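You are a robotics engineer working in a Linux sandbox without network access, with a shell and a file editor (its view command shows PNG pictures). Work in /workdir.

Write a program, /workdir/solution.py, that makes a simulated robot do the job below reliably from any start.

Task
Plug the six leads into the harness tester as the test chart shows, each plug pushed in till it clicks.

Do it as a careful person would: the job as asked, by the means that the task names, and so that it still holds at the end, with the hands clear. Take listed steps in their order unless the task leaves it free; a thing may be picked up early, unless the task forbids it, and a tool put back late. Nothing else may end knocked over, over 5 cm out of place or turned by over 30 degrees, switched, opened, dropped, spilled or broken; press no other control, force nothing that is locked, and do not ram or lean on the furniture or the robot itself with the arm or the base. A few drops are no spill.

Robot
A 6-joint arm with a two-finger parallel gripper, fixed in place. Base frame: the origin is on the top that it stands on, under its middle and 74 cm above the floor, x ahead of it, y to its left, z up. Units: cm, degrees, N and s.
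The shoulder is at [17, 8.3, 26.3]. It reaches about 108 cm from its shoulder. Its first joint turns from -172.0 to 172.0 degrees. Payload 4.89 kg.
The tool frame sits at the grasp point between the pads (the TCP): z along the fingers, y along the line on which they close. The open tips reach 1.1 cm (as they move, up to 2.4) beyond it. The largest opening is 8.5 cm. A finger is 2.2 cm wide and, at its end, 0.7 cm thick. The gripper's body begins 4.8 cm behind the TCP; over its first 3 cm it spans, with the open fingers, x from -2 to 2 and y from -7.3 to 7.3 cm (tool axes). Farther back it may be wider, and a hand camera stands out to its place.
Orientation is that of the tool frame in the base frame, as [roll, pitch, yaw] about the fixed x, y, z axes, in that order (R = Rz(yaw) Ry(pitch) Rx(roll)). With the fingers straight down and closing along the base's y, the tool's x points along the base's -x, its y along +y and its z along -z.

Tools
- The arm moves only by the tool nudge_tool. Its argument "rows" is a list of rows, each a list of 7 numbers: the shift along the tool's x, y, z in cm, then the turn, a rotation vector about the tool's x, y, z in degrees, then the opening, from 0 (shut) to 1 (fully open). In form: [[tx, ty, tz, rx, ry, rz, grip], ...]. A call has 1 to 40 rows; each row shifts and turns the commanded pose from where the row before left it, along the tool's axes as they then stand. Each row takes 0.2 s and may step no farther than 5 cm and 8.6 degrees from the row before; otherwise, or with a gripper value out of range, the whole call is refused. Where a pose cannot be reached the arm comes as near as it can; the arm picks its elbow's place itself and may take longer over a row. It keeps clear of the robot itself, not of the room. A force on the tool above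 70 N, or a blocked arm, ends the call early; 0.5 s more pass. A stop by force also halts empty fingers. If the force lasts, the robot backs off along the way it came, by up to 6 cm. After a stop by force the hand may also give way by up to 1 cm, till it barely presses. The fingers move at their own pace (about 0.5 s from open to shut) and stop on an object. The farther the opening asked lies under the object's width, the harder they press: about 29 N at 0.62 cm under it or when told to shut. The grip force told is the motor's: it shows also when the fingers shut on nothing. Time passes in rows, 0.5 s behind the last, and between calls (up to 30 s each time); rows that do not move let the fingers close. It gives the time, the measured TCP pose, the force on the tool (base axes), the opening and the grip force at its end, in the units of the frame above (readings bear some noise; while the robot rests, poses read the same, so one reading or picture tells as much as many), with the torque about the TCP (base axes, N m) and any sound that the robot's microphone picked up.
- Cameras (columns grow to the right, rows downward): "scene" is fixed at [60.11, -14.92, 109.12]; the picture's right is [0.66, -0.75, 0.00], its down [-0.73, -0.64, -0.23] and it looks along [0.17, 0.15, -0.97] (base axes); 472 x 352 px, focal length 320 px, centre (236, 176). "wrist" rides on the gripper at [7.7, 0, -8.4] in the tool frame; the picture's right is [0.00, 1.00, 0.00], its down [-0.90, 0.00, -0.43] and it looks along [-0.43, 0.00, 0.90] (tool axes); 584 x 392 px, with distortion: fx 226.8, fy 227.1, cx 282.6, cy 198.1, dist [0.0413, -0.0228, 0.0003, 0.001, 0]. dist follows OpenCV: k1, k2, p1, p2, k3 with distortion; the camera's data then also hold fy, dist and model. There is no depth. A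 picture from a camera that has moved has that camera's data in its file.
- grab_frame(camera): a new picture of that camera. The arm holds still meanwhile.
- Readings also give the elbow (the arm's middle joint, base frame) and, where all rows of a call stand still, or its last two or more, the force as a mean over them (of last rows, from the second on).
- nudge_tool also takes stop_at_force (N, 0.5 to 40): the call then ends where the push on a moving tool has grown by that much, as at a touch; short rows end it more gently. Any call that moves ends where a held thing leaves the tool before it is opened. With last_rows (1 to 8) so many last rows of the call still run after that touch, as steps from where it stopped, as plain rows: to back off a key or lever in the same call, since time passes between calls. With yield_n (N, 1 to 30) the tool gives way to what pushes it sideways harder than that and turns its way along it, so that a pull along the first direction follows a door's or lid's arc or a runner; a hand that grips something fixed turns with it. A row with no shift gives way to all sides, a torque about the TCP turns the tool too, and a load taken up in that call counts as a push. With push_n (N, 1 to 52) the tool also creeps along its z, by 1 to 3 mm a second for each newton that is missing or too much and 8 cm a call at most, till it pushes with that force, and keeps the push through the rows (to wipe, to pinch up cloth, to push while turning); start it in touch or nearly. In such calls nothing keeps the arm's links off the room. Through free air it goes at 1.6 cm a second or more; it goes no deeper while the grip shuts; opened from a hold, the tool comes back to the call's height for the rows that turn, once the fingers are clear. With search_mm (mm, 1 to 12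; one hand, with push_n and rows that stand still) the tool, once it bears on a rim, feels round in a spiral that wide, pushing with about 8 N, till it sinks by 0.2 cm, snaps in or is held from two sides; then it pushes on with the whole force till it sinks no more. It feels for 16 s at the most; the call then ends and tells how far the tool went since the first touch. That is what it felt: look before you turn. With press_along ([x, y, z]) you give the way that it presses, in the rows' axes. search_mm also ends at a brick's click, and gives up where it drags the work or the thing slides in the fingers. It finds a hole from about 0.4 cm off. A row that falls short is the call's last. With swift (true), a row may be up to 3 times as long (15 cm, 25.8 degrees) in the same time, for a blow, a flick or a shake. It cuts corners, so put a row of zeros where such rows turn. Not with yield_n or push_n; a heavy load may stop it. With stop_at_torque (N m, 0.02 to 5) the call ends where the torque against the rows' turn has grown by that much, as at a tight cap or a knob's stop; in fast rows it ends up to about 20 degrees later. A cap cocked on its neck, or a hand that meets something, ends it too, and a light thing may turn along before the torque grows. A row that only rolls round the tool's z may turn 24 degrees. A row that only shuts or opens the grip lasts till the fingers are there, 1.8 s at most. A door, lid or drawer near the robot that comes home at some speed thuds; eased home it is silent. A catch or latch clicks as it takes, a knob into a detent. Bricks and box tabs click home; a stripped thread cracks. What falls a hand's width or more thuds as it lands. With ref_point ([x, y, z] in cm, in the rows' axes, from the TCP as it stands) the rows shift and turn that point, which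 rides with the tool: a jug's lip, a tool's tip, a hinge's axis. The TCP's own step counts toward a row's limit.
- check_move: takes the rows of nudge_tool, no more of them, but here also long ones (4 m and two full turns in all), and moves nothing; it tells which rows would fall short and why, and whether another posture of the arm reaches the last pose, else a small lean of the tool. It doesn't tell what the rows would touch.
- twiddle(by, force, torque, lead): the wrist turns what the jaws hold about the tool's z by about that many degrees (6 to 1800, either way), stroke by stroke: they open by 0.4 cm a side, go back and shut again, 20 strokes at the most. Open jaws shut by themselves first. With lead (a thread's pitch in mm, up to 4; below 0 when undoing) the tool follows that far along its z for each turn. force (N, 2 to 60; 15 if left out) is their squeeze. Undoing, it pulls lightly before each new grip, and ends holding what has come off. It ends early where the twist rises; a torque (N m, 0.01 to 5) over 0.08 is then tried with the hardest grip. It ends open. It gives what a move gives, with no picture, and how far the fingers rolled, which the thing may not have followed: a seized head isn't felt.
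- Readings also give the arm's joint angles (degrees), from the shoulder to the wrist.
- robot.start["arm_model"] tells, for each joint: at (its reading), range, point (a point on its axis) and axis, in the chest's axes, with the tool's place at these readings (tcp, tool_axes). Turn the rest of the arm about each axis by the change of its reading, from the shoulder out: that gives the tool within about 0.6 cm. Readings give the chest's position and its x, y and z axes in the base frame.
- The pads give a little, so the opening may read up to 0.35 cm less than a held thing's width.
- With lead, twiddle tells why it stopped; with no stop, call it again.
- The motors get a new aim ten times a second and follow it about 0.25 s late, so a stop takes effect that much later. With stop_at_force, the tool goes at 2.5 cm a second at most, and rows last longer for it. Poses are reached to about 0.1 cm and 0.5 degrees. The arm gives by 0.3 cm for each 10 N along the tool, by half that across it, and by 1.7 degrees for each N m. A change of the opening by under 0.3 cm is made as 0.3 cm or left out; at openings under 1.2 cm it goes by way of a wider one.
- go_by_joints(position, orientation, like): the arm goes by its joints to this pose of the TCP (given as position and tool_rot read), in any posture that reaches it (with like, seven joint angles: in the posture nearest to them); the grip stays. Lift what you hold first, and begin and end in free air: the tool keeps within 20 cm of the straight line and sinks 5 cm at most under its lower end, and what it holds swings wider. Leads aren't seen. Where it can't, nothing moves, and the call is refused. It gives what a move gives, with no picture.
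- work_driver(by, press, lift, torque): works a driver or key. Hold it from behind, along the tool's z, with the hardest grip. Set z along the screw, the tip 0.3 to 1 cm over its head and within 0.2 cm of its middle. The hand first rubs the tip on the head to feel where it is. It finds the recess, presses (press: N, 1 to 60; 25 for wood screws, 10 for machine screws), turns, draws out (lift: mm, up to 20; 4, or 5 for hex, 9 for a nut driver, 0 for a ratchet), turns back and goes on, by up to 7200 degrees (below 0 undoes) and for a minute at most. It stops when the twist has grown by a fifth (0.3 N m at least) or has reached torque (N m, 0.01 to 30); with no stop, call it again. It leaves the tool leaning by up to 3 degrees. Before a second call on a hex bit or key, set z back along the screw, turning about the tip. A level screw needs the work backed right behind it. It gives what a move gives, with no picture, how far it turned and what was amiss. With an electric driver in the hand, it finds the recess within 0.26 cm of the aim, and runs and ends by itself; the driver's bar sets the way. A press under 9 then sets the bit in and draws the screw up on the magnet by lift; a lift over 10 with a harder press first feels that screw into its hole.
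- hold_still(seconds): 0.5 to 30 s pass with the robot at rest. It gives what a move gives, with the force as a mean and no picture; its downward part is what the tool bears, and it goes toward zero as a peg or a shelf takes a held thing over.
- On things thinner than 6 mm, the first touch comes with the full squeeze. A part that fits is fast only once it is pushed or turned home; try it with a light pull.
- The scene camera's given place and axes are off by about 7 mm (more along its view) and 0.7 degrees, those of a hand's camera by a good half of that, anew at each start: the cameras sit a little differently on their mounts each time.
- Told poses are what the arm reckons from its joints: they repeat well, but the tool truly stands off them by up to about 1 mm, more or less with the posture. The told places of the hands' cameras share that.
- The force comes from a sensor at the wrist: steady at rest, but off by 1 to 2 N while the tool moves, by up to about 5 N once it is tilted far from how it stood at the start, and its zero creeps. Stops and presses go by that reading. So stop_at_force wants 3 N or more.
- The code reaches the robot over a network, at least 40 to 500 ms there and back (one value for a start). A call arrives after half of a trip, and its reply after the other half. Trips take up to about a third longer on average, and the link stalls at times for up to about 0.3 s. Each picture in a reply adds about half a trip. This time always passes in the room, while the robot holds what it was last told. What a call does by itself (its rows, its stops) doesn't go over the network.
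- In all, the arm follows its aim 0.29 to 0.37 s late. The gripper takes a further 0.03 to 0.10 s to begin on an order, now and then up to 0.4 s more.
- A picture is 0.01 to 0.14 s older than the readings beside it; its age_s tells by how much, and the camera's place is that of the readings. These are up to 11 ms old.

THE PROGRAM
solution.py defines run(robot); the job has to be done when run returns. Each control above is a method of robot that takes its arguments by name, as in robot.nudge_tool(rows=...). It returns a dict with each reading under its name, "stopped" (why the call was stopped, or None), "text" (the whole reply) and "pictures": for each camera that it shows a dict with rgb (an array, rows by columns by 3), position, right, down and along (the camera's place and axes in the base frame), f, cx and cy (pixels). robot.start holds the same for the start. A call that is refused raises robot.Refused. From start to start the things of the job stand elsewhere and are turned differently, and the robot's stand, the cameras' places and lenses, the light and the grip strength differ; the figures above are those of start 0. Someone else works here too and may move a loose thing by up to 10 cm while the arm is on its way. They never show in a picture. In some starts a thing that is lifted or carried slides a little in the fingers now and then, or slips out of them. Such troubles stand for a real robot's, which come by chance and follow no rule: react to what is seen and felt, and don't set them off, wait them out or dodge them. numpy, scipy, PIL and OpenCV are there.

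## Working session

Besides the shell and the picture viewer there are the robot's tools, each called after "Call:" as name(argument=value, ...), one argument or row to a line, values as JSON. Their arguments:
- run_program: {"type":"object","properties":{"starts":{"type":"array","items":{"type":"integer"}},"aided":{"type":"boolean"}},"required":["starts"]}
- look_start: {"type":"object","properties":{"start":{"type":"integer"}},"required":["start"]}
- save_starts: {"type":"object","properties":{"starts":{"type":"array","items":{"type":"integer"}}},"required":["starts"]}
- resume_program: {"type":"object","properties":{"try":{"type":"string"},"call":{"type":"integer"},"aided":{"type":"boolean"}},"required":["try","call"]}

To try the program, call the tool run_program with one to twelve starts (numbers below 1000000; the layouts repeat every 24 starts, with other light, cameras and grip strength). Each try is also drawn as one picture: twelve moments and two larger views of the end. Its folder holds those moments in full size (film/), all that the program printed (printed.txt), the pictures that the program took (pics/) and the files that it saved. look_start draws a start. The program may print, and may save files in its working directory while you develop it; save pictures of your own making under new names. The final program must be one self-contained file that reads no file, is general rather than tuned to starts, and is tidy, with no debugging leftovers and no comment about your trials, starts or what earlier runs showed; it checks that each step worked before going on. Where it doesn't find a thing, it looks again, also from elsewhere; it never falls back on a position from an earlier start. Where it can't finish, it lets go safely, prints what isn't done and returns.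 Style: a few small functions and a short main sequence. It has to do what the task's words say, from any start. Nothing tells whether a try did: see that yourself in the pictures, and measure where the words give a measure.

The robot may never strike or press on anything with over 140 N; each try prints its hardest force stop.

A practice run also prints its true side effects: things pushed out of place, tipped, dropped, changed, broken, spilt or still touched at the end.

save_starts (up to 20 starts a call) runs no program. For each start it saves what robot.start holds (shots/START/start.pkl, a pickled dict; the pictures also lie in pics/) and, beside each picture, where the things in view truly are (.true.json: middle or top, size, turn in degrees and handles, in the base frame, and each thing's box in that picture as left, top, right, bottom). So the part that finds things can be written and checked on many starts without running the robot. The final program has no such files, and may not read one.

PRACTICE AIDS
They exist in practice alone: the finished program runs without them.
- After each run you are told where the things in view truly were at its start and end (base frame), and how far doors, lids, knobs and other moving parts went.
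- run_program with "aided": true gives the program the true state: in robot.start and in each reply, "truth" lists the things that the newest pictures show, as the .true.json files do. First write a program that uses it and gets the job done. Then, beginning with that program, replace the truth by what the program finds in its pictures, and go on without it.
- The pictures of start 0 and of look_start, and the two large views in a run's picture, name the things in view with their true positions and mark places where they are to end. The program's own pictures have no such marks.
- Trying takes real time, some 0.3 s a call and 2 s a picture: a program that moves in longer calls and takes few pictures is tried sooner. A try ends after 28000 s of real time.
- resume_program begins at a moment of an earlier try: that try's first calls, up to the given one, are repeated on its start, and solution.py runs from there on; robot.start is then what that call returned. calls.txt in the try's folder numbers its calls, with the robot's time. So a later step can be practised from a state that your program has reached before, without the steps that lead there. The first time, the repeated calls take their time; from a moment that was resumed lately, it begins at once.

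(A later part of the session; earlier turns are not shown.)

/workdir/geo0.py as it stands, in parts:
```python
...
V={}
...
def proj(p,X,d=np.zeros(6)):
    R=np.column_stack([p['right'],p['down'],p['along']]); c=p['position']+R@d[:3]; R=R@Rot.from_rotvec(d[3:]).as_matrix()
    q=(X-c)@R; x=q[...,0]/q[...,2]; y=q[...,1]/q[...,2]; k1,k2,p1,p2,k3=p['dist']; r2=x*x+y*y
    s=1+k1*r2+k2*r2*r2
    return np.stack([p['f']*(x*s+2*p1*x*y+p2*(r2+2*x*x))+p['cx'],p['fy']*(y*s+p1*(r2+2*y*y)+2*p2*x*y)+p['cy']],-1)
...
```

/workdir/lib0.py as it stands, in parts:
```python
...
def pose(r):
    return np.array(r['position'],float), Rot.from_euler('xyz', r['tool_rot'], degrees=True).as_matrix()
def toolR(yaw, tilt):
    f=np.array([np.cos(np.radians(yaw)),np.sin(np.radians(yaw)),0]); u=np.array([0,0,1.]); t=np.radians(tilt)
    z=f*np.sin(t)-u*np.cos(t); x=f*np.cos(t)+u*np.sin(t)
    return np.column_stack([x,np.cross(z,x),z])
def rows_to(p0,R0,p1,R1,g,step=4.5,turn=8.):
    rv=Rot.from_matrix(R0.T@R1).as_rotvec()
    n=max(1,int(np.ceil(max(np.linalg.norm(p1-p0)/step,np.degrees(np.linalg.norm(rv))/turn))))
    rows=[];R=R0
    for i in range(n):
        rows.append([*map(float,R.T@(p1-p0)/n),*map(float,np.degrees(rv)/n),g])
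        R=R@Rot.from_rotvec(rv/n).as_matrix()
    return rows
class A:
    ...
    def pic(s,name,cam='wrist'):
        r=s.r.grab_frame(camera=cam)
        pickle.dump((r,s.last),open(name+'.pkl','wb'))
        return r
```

View /workdir/tmp/a.png

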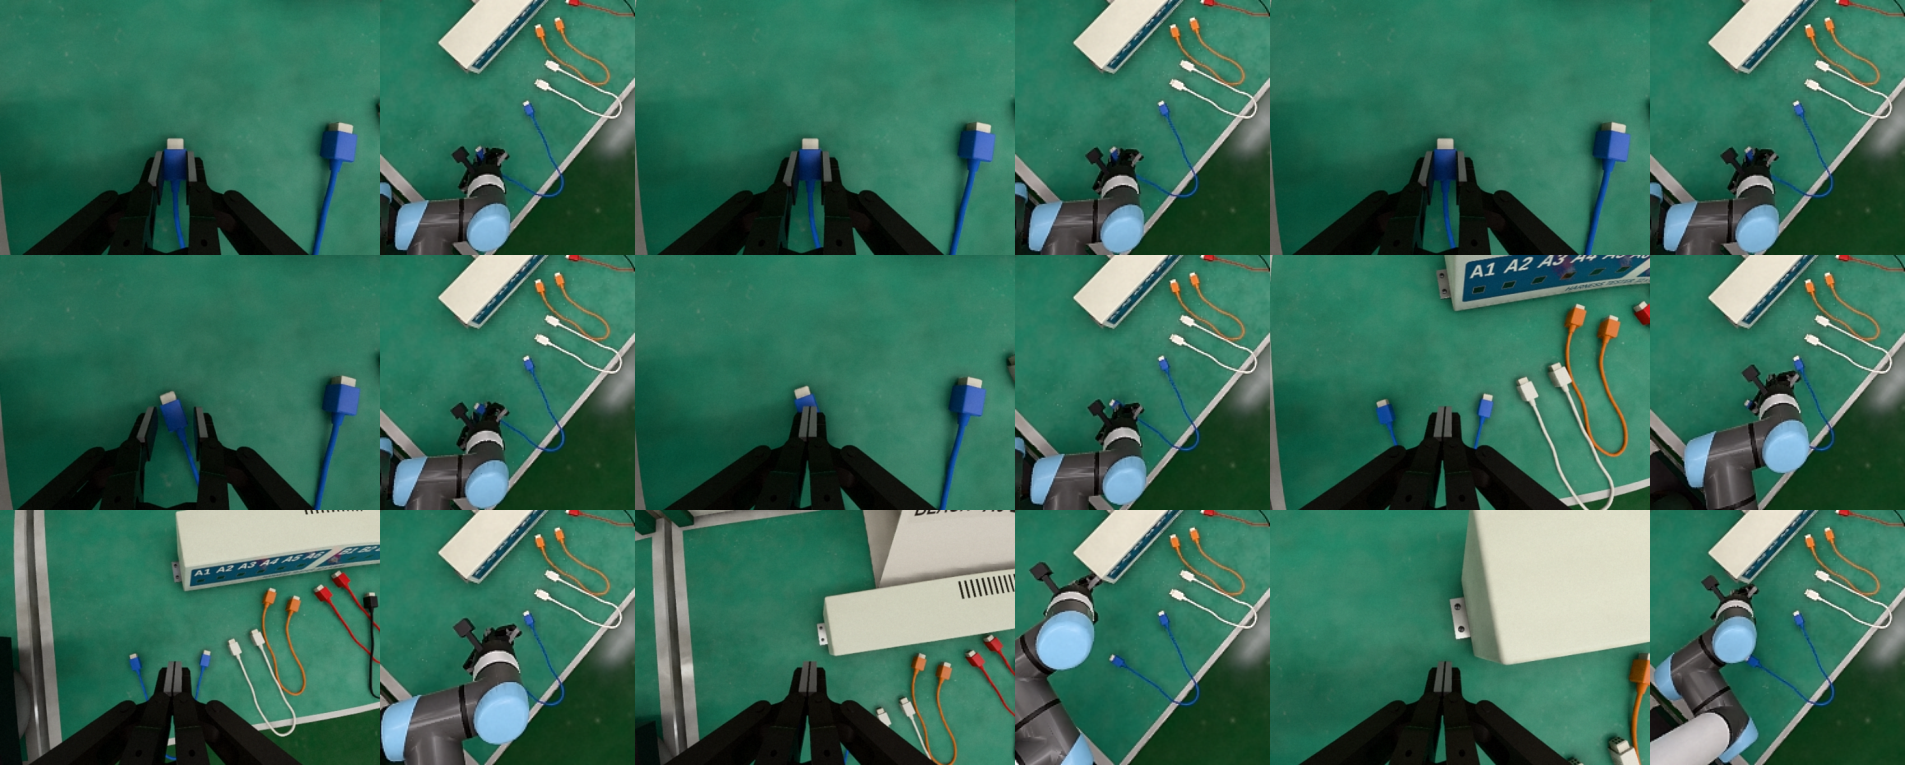

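```bash
cd /workdir
cat lib0.py > solution.py; cat >> solution.py <<'E'
class B(A):
    def __init__(s,robot): A.__init__(s,robot); s.cmd=pose(robot.start)
    def go(s,p,R,g=1.,**k):
        p=np.array(p,float); st={a:k.pop(a) for a in ('step','turn') if a in k}
        s.last=s.r.nudge_tool(rows=rows_to(*s.cmd,p,R,g,**st),**k); s.cmd=(p,R)
        p1,R1=pose(s.last)
        print('go',np.round(p,2),'err',np.round(p1-p,2),np.round(np.degrees(Rot.from_matrix(R1@R.T).as_rotvec()),2),s.last['stopped'],s.last['wrist_force'],s.last['grip_width'])
def run(robot):
    a=B(robot)
    T=30
    def show(n):
        r=a.pic(n,'scene'); a.pic(n+'w'); print('   ',n,[(t['centre'],t.get('yaw'),t.get('tilt')) for t in r['truth'] if 'blue' in t['name']], robot.hold_still(seconds=.5)['wrist_force'])
    a.go([60,-10,35],toolR(180,0))
    r=robot.check_move(rows=rows_to(*a.cmd,np.array([30,3,3.]),toolR(81,30),1,step=15,turn=30)); print(r)
    r=robot.check_move(rows=rows_to(*a.cmd,np.array([50,3,3.]),toolR(81,30),1,step=15,turn=30)); print(r)
    for i,(p,y,t) in enumerate([([76,-4,22],90,50),([76,5,10],90,70),([62,7,9],60,55),([62,9,7],90,30),([76,9,7],120,35),([76,9,7],60,35),([90,9,7],90,30),([90,7,9],120,55),([88,8,7],90,70),([64,8,7],90,70),([76,-3,10],90,40)]):
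        a.go(p,toolR(y,t)); a.pic(f'c{i}')
    a.go([45,4,12],toolR(81,T),g=3.2/8.5)
    R=toolR(81,T); f=np.array([np.cos(np.radians(81)),np.sin(np.radians(81)),0])
    c=np.array([44.7,3.7,0.])+0.1*f
    low=2.4*R[:,2]-1.1*R[:,0]
    p=c-0.6*f+[0,0,.25]-low
    a.go(p,R,g=3.2/8.5)
    a.last=robot.nudge_tool(rows=[[0,0,0,0,0,0,0]])
    a.go(p+[0,0,1],R,g=0)
    a.go(p+[0,0,10],R,g=0,step=2); show('a')
    a.go(p+[0,0,20],R,g=0,step=2); show('b')
    a.go(p+[0,13,20],R,g=0,step=2); show('c')
    a.go(p+[0,13,4],R,g=0,step=2); show('d')
    a.go(p+[0,0,4],R,g=0,step=2); show('e')
    a.go(p+[0,-10,1],R,g=0,step=2); show('f')
    a.go(p+[0,-10,0],R,g=0,step=2)
    a.go(p+[0,-10,0],R,g=3.2/8.5); show('g')
    a.go(p+[0,-10,10],R,g=3.2/8.5); show('h'); show('i')
E

```

```text
(no output)
```

Call:
run_program(
  starts=[0],
  aided=true,
)

```text
start 0: the program ran to its end; ended at 85 s after 65 calls; force stops 3, the hardest at 70 N; side effects: none; picture: runs/007_start0/film.png
truly, at the start (base frame, cm): red lead middle [87.7, 4.2, 0.3]; red plug middle [79.6, 13.5, 0.8], turned 27.0 degrees; red plug middle [84.5, 16.2, 0.8], turned 28.0 degrees; blue lead middle [45.6, -8.7, 0.3]; blue plug middle [44.7, 3.7, 0.8], turned -9.0 degrees; blue plug middle [50.3, 2.8, 0.8], turned -9.0 degrees; yellow lead middle [100.0, -0.8, 0.3]; yellow plug middle [102.4, 11.4, 0.8], turned -24.0 degrees; yellow plug middle [107.5, 9.1, 0.8], turned -24.0 degrees; white lead middle [62.9, -6.7, 0.3]; white plug middle [57.2, 4.3, 0.8], turned 14.0 degrees; white plug middle [62.7, 5.7, 0.8], turned 14.0 degrees; orange lead middle [68.0, 1.7, 0.3]; orange plug middle [67.0, 14.6, 0.8], turned -28.0 degrees; orange plug middle [72.0, 11.9, 0.8], turned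 -28.0 degrees; black lead middle [90.7, -3.2, 0.4]
truly, at the end (base frame, cm): red lead middle [87.7, 4.2, 0.3]; red plug middle [79.6, 13.5, 0.8], turned 27.0 degrees; red plug middle [84.5, 16.2, 0.8], turned 28.0 degrees; blue lead middle [45.6, -8.7, 0.3]; blue plug middle [44.7, 3.7, 0.8], turned -9.0 degrees; blue plug middle [50.3, 2.8, 0.8], turned -9.0 degrees; yellow lead middle [100.0, -0.8, 0.3]; yellow plug middle [102.4, 11.4, 0.8], turned -24.0 degrees; yellow plug middle [107.5, 9.1, 0.8], turned -24.0 degrees; white lead middle [62.9, -6.7, 0.3]; white plug middle [57.2, 4.3, 0.8], turned 14.0 degrees; white plug middle [62.7, 5.7, 0.8], turned 14.0 degrees; orange lead middle [68.0, 1.7, 0.3]; orange plug middle [67.0, 14.6, 0.8], turned -28.0 degrees; orange plug middle [72.0, 11.9, 0.8], turned -28.0 degrees; black lead middle [90.7, -3.2, 0.4]
e [-0.4, -0.4, -1.1] 8.52
go [45.  4. 12.] err [-0.1   7.98 -2.47] [-7.49 -2.38 -8.86] None [0.0, -0.4, -0.4] 3.2
go [44.58  2.96  2.88] err [ 0.15  7.27 -0.17] [-7.03 -2.1  -8.79] stopped in row 3: the force on the tool passed its limit at 70 N (the readings are from after the stop); the commanded pose is now the measured one [-0.4, -1.6, 3.3] 3.52
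go [44.58  2.96  3.88] err [ 0.12  7.35 -0.24] [-6.97 -1.84 -8.76] None [-0.1, -0.3, -0.9] 0.0
go [44.58  2.96 12.88] err [-0.17  8.44 -0.27] [-6.97 -1.84 -8.76] None [0.0, -0.4, -1.0] 0.0
    a [([45.6, -8.7, 0.3], None, None), ([44.7, 3.7, 0.8], -9.0, 90), ([50.3, 2.8, 0.8], -9.0, 90)] [0.1, -0.4, -1.1]
go [44.58  2.96 22.88] err [-0.39  9.67 -0.41] [-6.97 -1.84 -8.76] None [-0.3, -0.5, -1.2] 0.0
    b [([45.6, -8.7, 0.3], None, None), ([44.7, 3.7, 0.8], -9.0, 90), ([50.3, 2.8, 0.8], -9.0, 90)] [-0.1, -0.5, -0.9]
go [44.58 15.96 22.88] err [ 1.6   9.42 -1.95] [-7.05 -1.73 -8.71] None [-0.2, -0.4, -0.3] 0.0
    c [([45.6, -8.7, 0.3], None, None), ([44.7, 3.7, 0.8], -9.0, 90), ([50.3, 2.8, 0.8], -9.0, 90)] [0.4, -0.5, -0.1]
go [44.58 15.96  6.88] err [1.79 7.92 2.1 ] [-6.97 -1.84 -8.76] stopped in row 8: the force on the tool passed its limit at 70 N (the readings are from after the stop); the commanded pose is now the measured one [-0.6, -0.7, 0.4] 0.0
    d [([45.6, -8.7, 0.3], None, None), ([44.7, 3.7, 0.8], -9.0, 90), ([50.3, 2.8, 0.8], -9.0, 90)] [-0.4, -0.4, -0.6]
go [44.58  2.96  6.88] err [-0.19  8.16  3.63] [-6.75 -1.79 -8.72] None [0.1, 0.0, -0.8] 0.0
    e [([45.6, -8.7, 0.3], None, None), ([44.7, 3.7, 0.8], -9.0, 90), ([50.3, 2.8, 0.8], -9.0, 90)] [0.2, 0.2, -0.9]
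go [44.58 -7.04  3.88] err [-1.63  7.92  4.81] [-6.75 -1.79 -8.72] None [0.4, -0.2, -0.8] 0.0
    f [([45.6, -8.7, 0.3], None, None), ([44.7, 3.7, 0.8], -9.0, 90), ([50.3, 2.8, 0.8], -9.0, 90)] [0.4, -0.3, -0.5]
go [44.58 -7.04  2.88] err [-1.61  7.83  4.85] [-6.95 -1.75 -8.71] None [0.4, -0.2, -0.6] 0.0
go [44.58 -7.04  2.88] err [-1.58  7.84  4.84] [-6.95 -1.75 -8.71] None [0.1, -0.2, -0.6] 3.2
    g [([45.6, -8.7, 0.3], None, None), ([44.7, 3.7, 0.8], -9.0, 90), ([50.3, 2.8, 0.8], -9.0, 90)] [0.4, -0.3, -0.6]
go [44.58 -7.04 12.88] err [-1.83  9.08  4.8 ] [-6.97 -1.84 -8.76] None [-0.4, -0.3, -1.2] 3.2
    h [([45.6, -8.7, 0.3], None, None), ([44.7, 3.7, 0.8], -9.0, 90), ([50.3, 2.8, 0.8], -9.0, 90)] [-0.2, -0.5, -1.1]
    i [([45.6, -8.7, 0.3], None, None), ([44.7, 3.7, 0.8], -9.0, 90), ([50.3, 2.8, 0.8], -9.0, 90)] [-0.1, -0.2, -1.2]
```

```bash
cd /workdir; D=$(ls -d runs/*_start0 | tail -1); echo $D; head -16 $D/printed.txt | cut -c1-700; python3 -c "
import pickle,cv2,numpy as np
ims=[]
for n in 'abcdefgh':
    r,l=pickle.load(open(f'$D/{n}.pkl','rb'))
    ims.append(cv2.resize(r['pictures']['scene']['rgb'][182:352,90:260,::-1],(340,340)))
cv2.imwrite('tmp/a.png',np.vstack([np.hstack(ims[i:i+4]) for i in (0,4)]))
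"
```

```text
runs/007_start0
go [ 60. -10.  35.] err [-0.04 -0.11  0.02] [-0.  -0.1  0. ] None [-0.2, -0.3, -0.3] 8.52
{'stopped': None, 'text': "would fall short: row 4 (row 4: the arm would meet the robot's body; short by 4.1 cm and 9.0 degrees; another posture of the arm reaches the last pose)", 'would fall short': "row 4 (row 4: the arm would meet the robot's body; short by 4.1 cm and 9.0 degrees; another posture of the arm reaches the last pose)", 'truth': [{'name': 'red lead', 'centre': [87.7, 4.2, 0.3], 'corners': [[93.3, -2.1, 0.2], [85.5, 14.3, 0.8], [80.5, 11.7, 0.8], [90.1, -4.0, 0.2]], 'top_z': 0.8}, {'name': 'red plug', 'centre': [79.6, 13.5, 0.8], 'size': [1.9, 1.6, 4.6], 'yaw': 27.0, 'tilt': 90, 'foot_top_z': [0.0, 1.6]}, {'name': 'red plug', 'centre': [84.5, 16.2, 0.8], 'size': [1.9, 1.6, 4.6
{'stopped': None, 'text': 'every row is in reach', 'every row is in reach': '', 'truth': [{'name': 'red lead', 'centre': [87.7, 4.2, 0.3], 'corners': [[93.3, -2.1, 0.2], [85.5, 14.3, 0.8], [80.5, 11.7, 0.8], [90.1, -4.0, 0.2]], 'top_z': 0.8}, {'name': 'red plug', 'centre': [79.6, 13.5, 0.8], 'size': [1.9, 1.6, 4.6], 'yaw': 27.0, 'tilt': 90, 'foot_top_z': [0.0, 1.6]}, {'name': 'red plug', 'centre': [84.5, 16.2, 0.8], 'size': [1.9, 1.6, 4.6], 'yaw': 28.0, 'tilt': 90, 'foot_top_z': [0.0, 1.6]}, {'name': 'blue lead', 'centre': [45.6, -8.7, 0.3], 'corners': [[49.9, 0.7, 0.8], [44.4, 1.6, 0.8], [42.6, -16.3, 0.2], [46.5, -16.9, 0.2]], 'top_z': 0.8}, {'name': 'blue plug', 'centre': [44.7, 3.7, 0.8]
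go [76. -4. 22.] err [ 0.02  0.06 -0.01] [-0.2 -0.   0.3] None [-0.1, -1.1, -0.4] 8.52
go [76.  5. 10.] err [ 0.03  0.   -0.05] [ 0.1   0.03 -0.01] None [-0.1, -0.8, 0.1] 8.52
go [62.  7.  9.] err [-0.01  0.01 -0.05] [-0.09  0.05 -0.1 ] None [0.1, -0.9, -1.0] 8.52
go [62.  9.  7.] err [ 0.08 -0.01 -0.04] [ 0.2  -0.09  0.15] None [-0.2, -0.5, -0.4] 8.52
go [76.  9.  7.] err [ 0.05 -0.01 -0.09] [0.   0.19 0.31] None [0.0, -0.4, 0.4] 8.52
go [76.  9.  7.] err [ 0.06  0.03 -0.01] [0.04 0.07 0.06] None [-0.2, -0.3, -1.1] 8.52
go [90.  9.  7.] err [ 0.05  0.04 -0.09] [-0.2   0.26  0.25] None [-0.5, -0.4, -0.4] 8.52
go [90.  7.  9.] err [-0.04  0.61 -0.64] [-7.3  -2.34 -9.21] None [0.0, 0.1, 0.5] 8.52
go [88.  8.  7.] err [ 0.14  0.62 -0.75] [-7.57 -1.96 -9.03] None [-0.1, -0.7, -0.8] 8.52
go [64.  8.  7.] err [ 0.37  4.33 -1.98] [-7.57 -2.08 -9.21] None [0.1, -0.5, -1.2] 8.52
go [76. -3. 10.] err [-1.57  2.99  0.01] [-7.25 -2.22 -8.95] None [-0.4, -0.4, -1.1] 8.52
go [45.  4. 12.] err [-0.1   7.98 -2.47] [-7.49 -2.38 -8.86] None [0.0, -0.4, -0.4] 3.2
go [44.58  2.96  2.88] err [ 0.15  7.27 -0.17] [-7.03 -2.1  -8.79] stopped in row 3: the force on the tool passed its limit at 70 N (the readings are from after the stop); the commanded pose is now the measured one [-0.4, -1.6, 3.3] 3.52
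```

View /workdir/tmp/a.png

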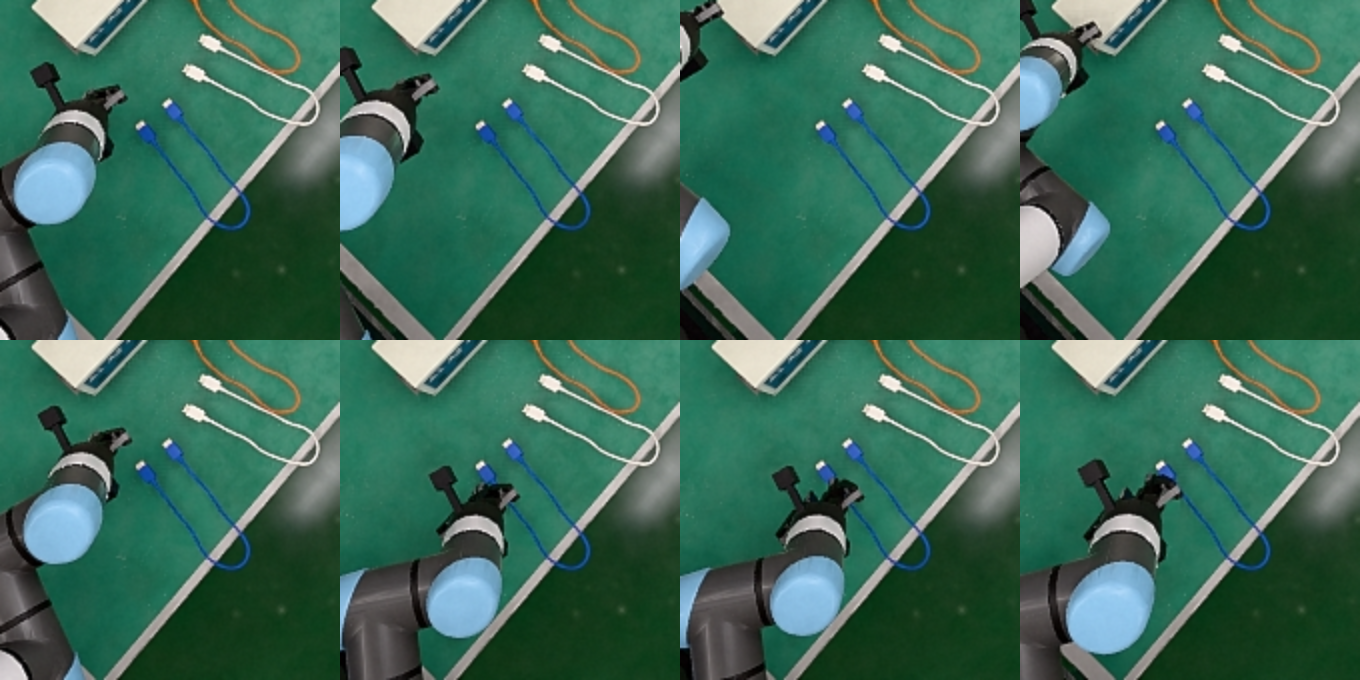

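```bash
cd /workdir
cat > find0.py <<'E'
import pickle,cv2,numpy as np
def project(pic,X):
    R=np.column_stack([pic['right'],pic['down'],pic['along']]); q=(X-pic['position'])@R
    z=np.maximum(q[...,2],1e-3); x=q[...,0]/z; y=q[...,1]/z
    k1,k2,p1,p2,k3=pic.get('dist',np.zeros(5)); r2=np.minimum(x*x+y*y,3.)
    s=1+k1*r2+k2*r2*r2
    return np.stack([pic['f']*(x*s+2*p1*x*y+p2*(r2+2*x*x))+pic['cx'],pic.get('fy',pic['f'])*(y*s+p1*(r2+2*y*y)+2*p2*x*y)+pic['cy']],-1)
def coarse(pic):
    im=pic['rgb'].astype('f4')+8; r,g,b=im.transpose(2,0,1)
    light=((im.min(2)>.72*im.max(2))&(g>90)).astype('f4')
    green=((g>1.35*r)&(g>1.05*b)).astype('f4')
    blue=((b>1.25*r)&(b>.97*g)).astype('f4')
    xs=np.arange(-130,130.); X,Y=np.meshgrid(xs,xs)
    def plane(m,z):
        uv=project(pic,np.stack([X,Y,0*X+z],-1)).astype('f4'); return cv2.remap(m,uv[...,0],uv[...,1],cv2.INTER_LINEAR)
    top=plane(light-green-blue,10.3); tab=plane(green-light,0); pan=plane(blue,4)+plane(blue,6)
    a,b=np.meshgrid(np.arange(-36,37.),np.arange(-36,37.)); best=(-9,)
    for yaw in np.radians(np.arange(0,360,2.)):
        u=a*np.cos(yaw)+b*np.sin(yaw); v=-a*np.sin(yaw)+b*np.cos(yaw)
        box=lambda u0,u1,v0,v1:((abs(u)>=u0)&(abs(u)<=u1)&(v>=v0)&(v<=v1)).astype('f4')
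        s=0
        for m,k,w in((top,box(0,27.5,0,9),1),(top,box(29,32,0,9),-.3),(tab,box(0,27,-8,-1),.5),(pan,box(1.5,26.5,-.6,.6),.7)):
            s=s+w*cv2.filter2D(m,-1,k/k.sum(),borderType=cv2.BORDER_CONSTANT)
        i=np.unravel_index(s.argmax(),s.shape)
        if s[i]>best[0]: best=(s[i],X[i],Y[i],np.degrees(yaw))
    return best
if __name__=='__main__':
  for i in range(24):
    s=pickle.load(open(f'shots/{i}/start.pkl','rb'))
    b=coarse(s['pictures']['scene']); u=np.array([np.cos(np.radians(b[3])),np.sin(np.radians(b[3]))]); c=np.array(b[1:3])-[6,0]
    print(i,np.round(b,2),'lateral A1,B6',np.round([c@u-24.5,c@u+24.5],1),'fwd',np.round(c@[-u[1],u[0]],1),s['arm_model']['point'][0])
E
time python3 find0.py
```

```text
0 [ 2.9 76.  20.   0. ] lateral A1,B6 [45.5 94.5] fwd 20.0 [6.0, 0.0, 0.0]
1 [  3.09  76.    22.   358.  ] lateral A1,B6 [44.7 93.7] fwd 24.4 [6.0, 0.0, 0.0]
2 [ 2.76 80.   24.    2.  ] lateral A1,B6 [50.3 99.3] fwd 21.4 [6.0, 0.0, 0.0]
3 [ 2.87 75.   19.    0.  ] lateral A1,B6 [44.5 93.5] fwd 19.0 [6.0, 0.0, 0.0]
4 [  3.12  75.    21.   358.  ] lateral A1,B6 [43.7 92.7] fwd 23.4 [6.0, 0.0, 0.0]
5 [ 3.08 78.   18.    0.  ] lateral A1,B6 [47.5 96.5] fwd 18.0 [6.0, 0.0, 0.0]
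6 [ 2.72 76.   17.    2.  ] lateral A1,B6 [46.1 95.1] fwd 14.5 [6.0, 0.0, 0.0]
7 [ 3.13 75.   19.    2.  ] lateral A1,B6 [45.1 94.1] fwd 16.6 [6.0, 0.0, 0.0]
8 [  2.76  45.   -25.   134.  ] lateral A1,B6 [-69.6 -20.6] fwd -10.7 [6.0, 0.0, 0.0]
9 [  2.91  73.    19.   356.  ] lateral A1,B6 [41. 90.] fwd 23.6 [6.0, 0.0, 0.0]
10 [  3.01  76.    21.   358.  ] lateral A1,B6 [44.7 93.7] fwd 23.4 [6.0, 0.0, 0.0]
11 [ 3.02 76.   22.    0.  ] lateral A1,B6 [45.5 94.5] fwd 22.0 [6.0, 0.0, 0.0]
12 [ 3.11 77.   20.    0.  ] lateral A1,B6 [46.5 95.5] fwd 20.0 [6.0, 0.0, 0.0]
13 [ 2.94 75.   18.    2.  ] lateral A1,B6 [45.1 94.1] fwd 15.6 [6.0, 0.0, 0.0]
14 [ 2.94 11.   46.   90.  ] lateral A1,B6 [21.5 70.5] fwd -5.0 [6.0, 0.0, 0.0]
15 [  2.96  77.    21.   356.  ] lateral A1,B6 [44.9 93.9] fwd 25.9 [6.0, 0.0, 0.0]
16 [ 2.8 76.  21.   0. ] lateral A1,B6 [45.5 94.5] fwd 21.0 [6.0, 0.0, 0.0]
17 [  2.47  76.    20.   358.  ] lateral A1,B6 [44.8 93.8] fwd 22.4 [6.0, 0.0, 0.0]
18 [  2.99  76.    21.   358.  ] lateral A1,B6 [44.7 93.7] fwd 23.4 [6.0, 0.0, 0.0]
19 [ 2.21 15.   57.   92.  ] lateral A1,B6 [32.2 81.2] fwd -11.0 [6.0, 0.0, 0.0]
20 [ 2.98 77.   19.    0.  ] lateral A1,B6 [46.5 95.5] fwd 19.0 [6.0, 0.0, 0.0]
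21 [ 2.99 17.   51.   90.  ] lateral A1,B6 [26.5 75.5] fwd -11.0 [6.0, 0.0, 0.0]
22 [  2.41  44.   -24.   134.  ] lateral A1,B6 [-68.2 -19.2] fwd -10.7 [6.0, 0.0, 0.0]
23 [  2.92  76.    19.   358.  ] lateral A1,B6 [44.8 93.8] fwd 21.4 [6.0, 0.0, 0.0]
real	1m0.061s
user	0m59.779s
sys	0m0.312s
```

```bash
cd /workdir
cat > geo1.py <<'E'
import pickle,cv2,numpy as np
from scipy.optimize import least_squares
from scipy.spatial.transform import Rotation as Rot
from scipy.ndimage import map_coordinates
from geo0 import proj,V
P=[V[k] for k in ('v1','v2','v3','v4','v5')]+[pickle.load(open(f'runs/007_start0/c{i}.pkl','rb'))[0]['pictures']['wrist'] for i in range(11)]
def model(d):
    ui,uo,z0,z1,zb=d; pts=[];nr=[]
    for s in(-1,1):
        for t in np.linspace(.03,.97,24):
            u=s*(ui+(uo-ui)*t); pts+=[(u,0,z0),(u,0,z1)]; nr+=[(0,0,-1),(0,0,1)]
        for t in np.linspace(.1,.9,10):
            z=z0+(z1-z0)*t; pts+=[(s*ui,0,z),(s*uo,0,z)]; nr+=[(-s,0,0),(s,0,0)]
    return np.array(pts),np.array(nr,float)
def W(x,p): return p@Rot.from_euler('z',x[2]).as_matrix().T+[x[0],x[1],0]
x=np.r_[75.9,19.19,0,.588,-.416,-.29,-.003,.003,-.002,1.3,26.6,2.6,9.3,0]
for rng in (4,3,2,2):
    obs=[]
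    pts,nr=model(x[9:]); tg=np.cross(nr,[0,1,0])
    for p in P:
        uv=proj(p,W(x,pts),x[3:9]); t=proj(p,W(x,pts+.05*tg),x[3:9])-uv; o=proj(p,W(x,pts+.05*nr),x[3:9])-uv
        n=t[:,::-1]*[1,-1]; n/=np.linalg.norm(n,axis=1)[:,None]; sc=(n*o).sum(1); n*=np.sign(sc)[:,None]
        ss=np.arange(-rng-1,rng+1.01,.25); q=uv[:,None]+ss[None,:,None]*n[:,None]
        im=cv2.GaussianBlur(p['rgb'][...,0].astype('f4'),(0,0),.7)
        pr=map_coordinates(im,[q[...,1],q[...,0]],order=3,mode='nearest'); g=np.gradient(pr,axis=1)
        k=g[:,4:-4].argmax(1)+4; I=np.arange(len(k)); a,b,c=g[I,k-1],g[I,k],g[I,k+1]
        off=ss[k]+.25*np.clip(.5*(a-c)/(a-2*b+c-1e-9),-1,1)
        dep=(W(x,pts)-p['position'])@p['along']; r=np.linalg.norm(W(x,pts)-p['position'],axis=1)
        ok=(b>5)&(uv>8).all(1)&(uv<[576,384]).all(1)&(dep>.5*r)&(abs(sc)/.05>3)
        obs.append((ok,(uv+off[:,None]*n)[ok],n[ok]))
    def res(x,split=False):
        pts=W(x,model(x[9:])[0]); o=[((proj(p,pts[ok],x[3:9])-m)*n).sum(1) for p,(ok,m,n) in zip(P,obs)]
        return o if split else np.concatenate(o+[x[3:6]/.4*.5,x[6:9]/.007*.5,x[13:]])
    s=least_squares(res,x,loss='soft_l1',f_scale=.5); x=s.x; print(x.round(3),np.median(abs(s.fun)))
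print([(len(r),round(float(np.sqrt(np.mean(r**2))),2)) for r in res(x,True) if len(r)])
a,b=np.meshgrid(np.arange(-28,28,.02),np.arange(11,-1,-.02)); X=W(x,np.stack([a,0*a,b],-1))
acc=[]
for i in (1,2,3,6,13,14):
    p=P[i]; 
    xx=least_squares(lambda e:((proj(p,W(x,model(x[9:])[0])[obs[i][0]]+e,x[3:9])-obs[i][1])*obs[i][2]).sum(1),np.zeros(3),loss='soft_l1',f_scale=.5).x; print(i,xx.round(3))
    uv=proj(p,X+xx,x[3:9]).astype('f4'); r=cv2.remap(p['rgb'].astype('f4'),uv[...,0],uv[...,1],cv2.INTER_CUBIC,borderValue=(np.nan,)*3)
    r[((X-p['position'])@p['along'])<.6*np.linalg.norm(X-p['position'],axis=-1)]=np.nan; acc.append(r)
m=np.nanmedian(acc,0); np.save('tmp/face.npy',m)
so=np.nanmedian([m[:,int(round((u+28)/.02))-75:int(round((u+28)/.02))+76] for u in [s*(3.5+4.2*i) for s in(-1,1) for i in range(6)]],0)
pz=so[:,55:95,0].mean(1); zz=b[:,0]
from scipy.signal import find_peaks
print('z peaks',zz[find_peaks(pz,prominence=15)[0]].round(2)); k=int((11-4.55)/.02); pu=so[k-15:k+15,:,0].mean(0); print('u peaks',(find_peaks(pu,prominence=15)[0]-75)*.02)
print([(round(z,1),int(v)) for z,v in zip(zz[::5],pz[::5]) if z>9.5 or z<1])
E
python3 geo1.py 2>&1 | grep -v Warn
```

```text
[ 7.6080e+01  1.9434e+01 -0.0000e+00  6.9800e-01 -4.7300e-01 -1.6100e-01
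 -1.0000e-03  5.0000e-03 -0.0000e+00  1.3050e+00  2.6690e+01  2.4760e+00
  9.2700e+00  0.0000e+00] 0.13304867300831985
[ 7.6084e+01  1.9445e+01 -0.0000e+00  7.0300e-01 -4.6900e-01 -1.4100e-01
 -0.0000e+00  5.0000e-03 -0.0000e+00  1.3050e+00  2.6688e+01  2.4620e+00
  9.2620e+00  0.0000e+00] 0.12113994715479309
[ 7.6084e+01  1.9445e+01 -0.0000e+00  7.0300e-01 -4.6900e-01 -1.4100e-01
 -0.0000e+00  5.0000e-03 -0.0000e+00  1.3050e+00  2.6688e+01  2.4620e+00
  9.2620e+00  0.0000e+00] 0.12181574619808261
[ 7.6084e+01  1.9445e+01 -0.0000e+00  7.0300e-01 -4.6900e-01 -1.4100e-01
 -0.0000e+00  5.0000e-03 -0.0000e+00  1.3050e+00  2.6688e+01  2.4620e+00
  9.2620e+00  0.0000e+00] 0.12178522014651554
[(127, 0.17), (93, 0.12), (90, 0.13), (95, 0.24), (32, 0.42), (136, 0.23), (133, 0.21), (114, 0.16), (79, 0.16), (68, 0.08), (64, 0.19), (73, 0.22), (112, 0.13), (83, 0.29), (90, 0.18), (52, 0.23)]
1 [ 0.008 -0.003  0.006]
2 [ 0.     0.017 -0.019]
3 [ 0.011 -0.008 -0.011]
6 [ 0.006  0.018 -0.016]
13 [-0.01   0.001  0.026]
14 [-0.028 -0.012  0.016]
z peaks [8.22 7.26 5.24 4.06 2.22]
u peaks [-0.8   0.82]
[(np.float64(11.0), 203), (np.float64(10.9), 203), (np.float64(10.8), 202), (np.float64(10.7), 205), (np.float64(10.6), 205), (np.float64(10.5), 200), (np.float64(10.4), 196), (np.float64(10.3), 185), (np.float64(10.2), 158), (np.float64(10.1), 150), (np.float64(10.0), 150), (np.float64(9.9), 150), (np.float64(9.8), 150), (np.float64(9.7), 149), (np.float64(9.6), 149), (np.float64(9.5), 150), (np.float64(0.9), 105), (np.float64(0.8), 104), (np.float64(0.7), 102), (np.float64(0.6), 103), (np.float64(0.5), 92), (np.float64(0.4), 64), (np.float64(0.3), 34), (np.float64(0.2), 16), (np.float64(0.1), 11), (np.float64(0.0), 11), (np.float64(-0.1), 13), (np.float64(-0.2), 14), (np.float64(-0.3), 16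), (np.float64(-0.4), 18), (np.float64(-0.5), 19), (np.float64(-0.6), 21), (np.float64(-0.7), 22), (np.float64(-0.8), 23), (np.float64(-0.9), 25)]
```

```bash
cd /workdir
cat > geo2.py <<'E'
import pickle,cv2,numpy as np
from geo0 import proj,V
d=np.array([.703,-.469,-.141,0,.005,0])
for n in ('g0','g1'): V[n]=pickle.load(open(f'runs/005_start0/{n}.pkl','rb'))[0]['pictures']['wrist']
out=[]
for n,c,yaw,z in (('v7',(57.2,4.3),14,1.6),('v7',(57.2,4.3),14,1.3),('g1',(57.2,4.3),14,1.6),('g1',(57.2,4.3),14,1.3),('v3',(72,11.9),-28,1.6),('v3',(72,11.9),-28,1.3),('v4',(84.5,16.2),28,1.6),('v7',(50.3,2.8),-9,1.6)):
    a,b=np.meshgrid(np.arange(-2,2,.02),np.arange(3,-4.5,-.02)); t=np.radians(yaw)
    X=np.stack([c[0]+a*np.cos(t)-b*np.sin(t),c[1]+a*np.sin(t)+b*np.cos(t),0*a+z],-1)
    uv=proj(V[n],X,d).astype('f4'); im=cv2.remap(V[n]['rgb'][...,::-1],uv[...,0],uv[...,1],cv2.INTER_CUBIC)
    for k in range(0,375,50): im[k,:20]=255; im[k,-20:]=255
    for k in range(0,200,50): im[:20,k]=255; im[-20:,k]=255
    out.append(im)
cv2.imwrite('tmp/a.png',np.hstack(out))
E
python3 geo2.py
cat lib0.py > solution.py; cat >> solution.py <<'E'
def run(robot):
    a=A(robot)
    T=45
    def tr(n,col):
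        r=a.pic(n); print('   ',n,[(t['centre'],t.get('yaw'),t.get('tilt')) for t in r['truth'] if col+' plug' in t['name']])
    def brief(r): print('   ',r['position'],r['tool_rot'],r['wrist_force'],r['torque'],[l for l in r['text'].split('\n') if l.startswith(('heard','stopped','the tool went'))])
    a.go([60,-10,35],toolR(180,0))
    for col,c,yaw,su,dyaw,droll in (('white',(57.2,4.3),14,-24.5,6,0),('orange',(72,11.9),-28,-3.5,0,7),('red',(79.6,13.5),27,3.5,10,0),('blue',(50.3,2.8),-9,-16.1,5,5)):
        R=toolR(90+yaw,T); f=np.array([-np.sin(np.radians(yaw)),np.cos(np.radians(yaw)),0])
        c=np.array([*c,0.]); low=2.4*R[:,2]-1.1*R[:,0]
        p=c-0.6*f+[0,0,.25]-low
        a.go(p+[0,0,9],R,g=3.2/8.5); a.go(p,R,g=3.2/8.5)
        a.last=robot.nudge_tool(rows=[[0,0,0,0,0,0,0]]); p,R=pose(a.last)
        off=R.T@(p-(c+[0,0,.8]+2.3*f))
        a.go(p+[0,0,7],R,g=0)
        R=Rot.from_euler('z',-dyaw,degrees=True).as_matrix()@Rot.from_euler('y',-droll,degrees=True).as_matrix()@toolR(90,T)
        s=np.array([76.08+su,19.445,4.65])
        a.go(s+[0,-4,1]+R@off,R,g=0); a.go(s+[0,-.6,0]+R@off,R,g=0); tr(col+'0',col)
        r=a.go(s+[0,1.5,0]+R@off,R,g=0,stop_at_force=5,step=.15); brief(r); tr(col+'1',col)
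        r=a.go(s+[0,1.8,0]+R@off,R,g=0,stop_at_force=20,step=.1); brief(r); tr(col+'2',col)
        if 'heard' not in r['text']:
            r=a.last=robot.nudge_tool(rows=[[0,0,0,0,0,0,0]]*3,push_n=20,search_mm=3,press_along=list(R.T@[0,1,0])); brief(r); tr(col+'3',col)
        r=a.last=robot.nudge_tool(rows=[[0,0,0,0,0,0,3/8.5]])
        p,R=pose(r); a.go(p+[0,-3,6],R,g=3/8.5); tr(col+'4',col)
E

```

```text
(no output)
```

View /workdir/tmp/a.png

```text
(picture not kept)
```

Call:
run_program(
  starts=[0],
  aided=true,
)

```text
start 0: the program ran to its end; ended at 146 s after 65 calls; force stops 0; side effects: none; picture: runs/008_start0/film.png
truly, at the start (base frame, cm): red lead middle [87.7, 4.2, 0.3]; red plug middle [79.6, 13.5, 0.8], turned 27.0 degrees; red plug middle [84.5, 16.2, 0.8], turned 28.0 degrees; blue lead middle [45.6, -8.7, 0.3]; blue plug middle [44.7, 3.7, 0.8], turned -9.0 degrees; blue plug middle [50.3, 2.8, 0.8], turned -9.0 degrees; yellow lead middle [100.0, -0.8, 0.3]; yellow plug middle [102.4, 11.4, 0.8], turned -24.0 degrees; yellow plug middle [107.5, 9.1, 0.8], turned -24.0 degrees; white lead middle [62.9, -6.7, 0.3]; white plug middle [57.2, 4.3, 0.8], turned 14.0 degrees; white plug middle [62.7, 5.7, 0.8], turned 14.0 degrees; orange lead middle [68.0, 1.7, 0.3]; orange plug middle [67.0, 14.6, 0.8], turned -28.0 degrees; orange plug middle [72.0, 11.9, 0.8], turned -28.0 degrees; black lead middle [90.7, -3.2, 0.4]
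truly, at the end (base frame, cm): red lead middle [83.9, 5.0, 0.3]; red plug middle [78.8, 16.9, 0.8], turned 9.0 degrees; red plug middle [84.6, 16.6, 0.8], turned 22.0 degrees; blue lead middle [54.9, 2.5, 0.3]; blue plug middle [42.0, 8.2, 0.8], turned 44.0 degrees; blue plug middle [58.7, 17.1, 0.8], turned -5.0 degrees; yellow lead middle [100.0, -0.8, 0.3]; yellow plug middle [102.4, 11.4, 0.8], turned -24.0 degrees; yellow plug middle [107.5, 9.1, 0.8], turned -24.0 degrees; white lead middle [53.5, 3.5, 1.6]; white plug middle [51.2, 17.5, 4.7], turned -7.0 degrees; white plug middle [65.2, 10.5, 0.8], turned -33.0 degrees; orange lead middle [73.9, 5.4, 0.3]; orange plug middle [67.2, 15.6, 0.8], turned -1.0 degrees; orange plug middle [71.9, 16.8, 0.8], turned 2.0 degrees; black lead middle [89.6, -3.0, 0.5]
.6, 51.6]
go [50.06  1.3   2.72] err [-0.06 -0.04 -0.01] [-0.35  0.34  0.28] None [] F [-0.1, -0.5, -0.3] g 3.28 0.0 t 120.7 [-38.2, 32.5, 0.0, 132.0, 138.5, 52.4, 51.7]
go [50.01  1.27  9.69] err [-0.03 -0.02  0.1 ] [-0.01 -0.07  0.03] None [] F [0.1, -0.7, -0.9] g 1.89 29.2 t 123.6 [-38.2, 20.5, 0.0, 131.7, 126.3, 52.5, 51.8]
go [59.41 11.61  7.49] err [-0.06  0.03 -0.05] [ 0.22  0.18 -0.2 ] None [] F [-0.4, -0.8, -0.4] g 1.89 28.1 t 125.6 [-21.4, 32.6, 0.0, 123.1, 144.2, 45.7, 67.2]
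go [59.41 15.01  6.49] err [ 0.05 -0.05  0.01] [-0.18 -0.18  0.25] None [] F [0.2, -0.9, -0.5] g 1.89 28.7 t 126.8 [-17.5, 34.7, 0.0, 123.4, 150.4, 45.4, 71.9]
    blue0 [([42.1, 8.2, 0.8], 42.0, 90), ([59.7, 16.5, 4.6], -5.0, 90)]
go [59.41 17.11  6.49] err [-0.01 -1.38 -0.  ] [-0.18 -0.18  0.25] stopped in row 9: the force on the tool changed by as much as was asked; the commanded pose now lies on the row's line, as far along as the tool got [] F [0.0, -1.2, -0.6] g 1.89 28.7 t 130.1 [-16.7, 34.8, 0.0, 123.5, 151.4, 45.3, 73.0]
    [59.4, 15.73, 6.49] [172.7, -44.6, 90.4] [0.0, -1.2, -0.6] [0.1, 0.07, 0.11] ["stopped in row 9: the force on the tool changed by as much as was asked; the commanded pose now lies on the row's line, as far along as the tool got"]
    blue1 [([42.1, 8.2, 0.8], 42.0, 90), ([59.7, 17.3, 4.6], -5.0, 90)]
go [59.41 17.41  6.49] err [-0.02 -1.67  0.01] [-0.08  0.18 -0.1 ] stopped in row 9: the force on the tool changed by as much as was asked; the commanded pose now lies on the row's line, as far along as the tool got [] F [0.0, -2.6, -1.8] g 1.89 28.9 t 133.4 [-16.7, 34.8, 0.0, 123.6, 151.7, 45.3, 73.6]
    [59.39, 15.74, 6.5] [173.2, -44.7, 89.7] [0.0, -2.6, -1.8] [0.03, 0.08, 0.1] ["stopped in row 9: the force on the tool changed by as much as was asked; the commanded pose now lies on the row's line, as far along as the tool got"]
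    blue2 [([42.0, 8.2, 0.8], 42.0, 90), ([59.7, 17.3, 4.6], -5.0, 90)]
    [59.48, 15.8, 6.58] [171.9, -43.2, 91.7] [-0.4, -3.8, -1.3] [0.07, 0.07, 0.1] ['the tool went since the first touch: [0.06, 0.05, 0.08]', 'stopped in row 3: it sank and bears again, or is held from two sides; the commanded pose is now the measured one']
    blue3 [([42.0, 8.2, 0.8], 43.0, 90), ([59.7, 17.3, 4.6], -4.0, 89)]
go [59.47 12.8  12.57] err [-0.06 -0.06  0.01] [-0.   0.  -0.1] None [] F [0.1, -0.5, -0.5] g 3.0 0.1 t 145.2 [-19.6, 25.1, 0.0, 122.8, 139.0, 46.8, 68.5]
    blue4 [([42.0, 8.2, 0.8], 44.0, 90), ([58.7, 17.1, 0.8], -5.0, 90)]
```

```bash
cd /workdir; D=$(ls -d runs/*_start0 | tail -1); echo $D; grep '^    ' $D/printed.txt | sed 's/; the commanded pose.*//; s/the force on the tool changed by as much as was asked/force/' | cut -c1-250
```

```text
runs/008_start0
    white0 [([51.3, 16.6, 4.6], -5.0, 90), ([62.9, 7.0, 0.8], -31.0, 90)]
    [51.19, 15.72, 6.48] [-179.5, -44.8, 83.9] [-1.5, -0.6, -0.3] [0.1, -0.01, 0.04] ["stopped in row 7: force
    white1 [([51.3, 17.2, 4.6], -5.0, 90), ([62.9, 7.0, 0.8], -31.0, 90)]
    [51.19, 16.22, 6.5] [-179.9, -44.7, 84.1] [-2.2, -0.5, -0.7] [0.08, 0.06, 0.21] ["stopped in row 14: force
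    white2 [([51.3, 17.7, 4.6], -6.0, 90), ([62.9, 7.0, 0.8], -31.0, 90)]
    [51.04, 16.14, 6.65] [-179.6, -43.1, 81.7] [-5.3, -6.2, 6.4] [0.24, 0.09, 0.28] ['the tool went since the first touch: [-0.16, -0.08, 0.18]']
    white3 [([51.2, 17.5, 4.7], -8.0, 87), ([62.9, 7.0, 0.8], -31.0, 90)]
    white4 [([51.2, 17.5, 4.7], -8.0, 88), ([62.9, 7.0, 0.8], -30.0, 90)]
    orange0 [([67.0, 14.7, 0.8], -12.0, 90), ([72.6, 16.5, 4.6], 0.0, 90)]
    [72.38, 15.55, 6.5] [170.1, -44.8, 97.1] [0.4, -1.0, -0.1] [0.1, 0.09, 0.13] ["stopped in row 7: force
    orange1 [([67.0, 14.7, 0.8], -12.0, 90), ([72.6, 17.1, 4.6], 0.0, 90)]
    [72.31, 15.76, 6.51] [170.1, -44.2, 97.1] [-1.0, -2.0, -0.8] [0.12, 0.05, 0.1] ["stopped in row 12: force
    orange2 [([67.0, 14.7, 0.8], -12.0, 90), ([72.5, 17.3, 4.6], 0.0, 90)]
    [72.06, 15.96, 6.79] [172.0, -40.4, 91.0] [0.8, -2.0, -0.3] [0.05, 0.09, 0.04] ['the tool went since the first touch: [-0.27, 0.19, 0.27]', 'stopped in row 3: it sank and bears again, or is held from two sides
    orange3 [([67.0, 14.7, 0.8], -12.0, 90), ([72.3, 17.3, 4.8], -4.0, 86)]
    orange4 [([67.0, 14.8, 0.8], -9.0, 90), ([71.9, 16.8, 0.8], 1.0, 90)]
    red0 [([79.1, 16.6, 4.6], -10.0, 90), ([84.5, 16.3, 0.8], 26.0, 90)]
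    [78.87, 15.71, 6.52] [-179.7, -44.8, 79.7] [-0.3, -1.2, -0.6] [0.18, 0.03, 0.08] ["stopped in row 7: force
    red1 [([79.1, 17.2, 4.6], -10.0, 90), ([84.5, 16.3, 0.8], 26.0, 90)]
    [78.87, 16.04, 6.53] [179.8, -44.5, 80.0] [-0.4, -0.8, -0.8] [0.11, -0.02, 0.12] ["stopped in row 13: force
    red2 [([79.1, 17.5, 4.6], -10.0, 90), ([84.5, 16.4, 0.8], 26.0, 90)]
    [78.78, 16.16, 6.82] [-179.0, -38.1, 77.0] [10.6, -9.0, -5.4] [-0.19, -0.25, -0.29] ['the tool went since the first touch: [-0.11, 0.13, 0.3]']
    red3 [([79.0, 17.4, 4.8], -13.0, 85), ([84.5, 16.6, 0.8], 25.0, 90)]
    red4 [([78.8, 16.9, 0.8], 9.0, 90), ([84.6, 16.6, 0.8], 22.0, 90)]
    blue0 [([42.1, 8.2, 0.8], 42.0, 90), ([59.7, 16.5, 4.6], -5.0, 90)]
    [59.4, 15.73, 6.49] [172.7, -44.6, 90.4] [0.0, -1.2, -0.6] [0.1, 0.07, 0.11] ["stopped in row 9: force
    blue1 [([42.1, 8.2, 0.8], 42.0, 90), ([59.7, 17.3, 4.6], -5.0, 90)]
    [59.39, 15.74, 6.5] [173.2, -44.7, 89.7] [0.0, -2.6, -1.8] [0.03, 0.08, 0.1] ["stopped in row 9: force
    blue2 [([42.0, 8.2, 0.8], 42.0, 90), ([59.7, 17.3, 4.6], -5.0, 90)]
    [59.48, 15.8, 6.58] [171.9, -43.2, 91.7] [-0.4, -3.8, -1.3] [0.07, 0.07, 0.1] ['the tool went since the first touch: [0.06, 0.05, 0.08]', 'stopped in row 3: it sank and bears again, or is held from two sides
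    blue3 [([42.0, 8.2, 0.8], 43.0, 90), ([59.7, 17.3, 4.6], -4.0, 89)]
    blue4 [([42.0, 8.2, 0.8], 44.0, 90), ([58.7, 17.1, 0.8], -5.0, 90)]
```

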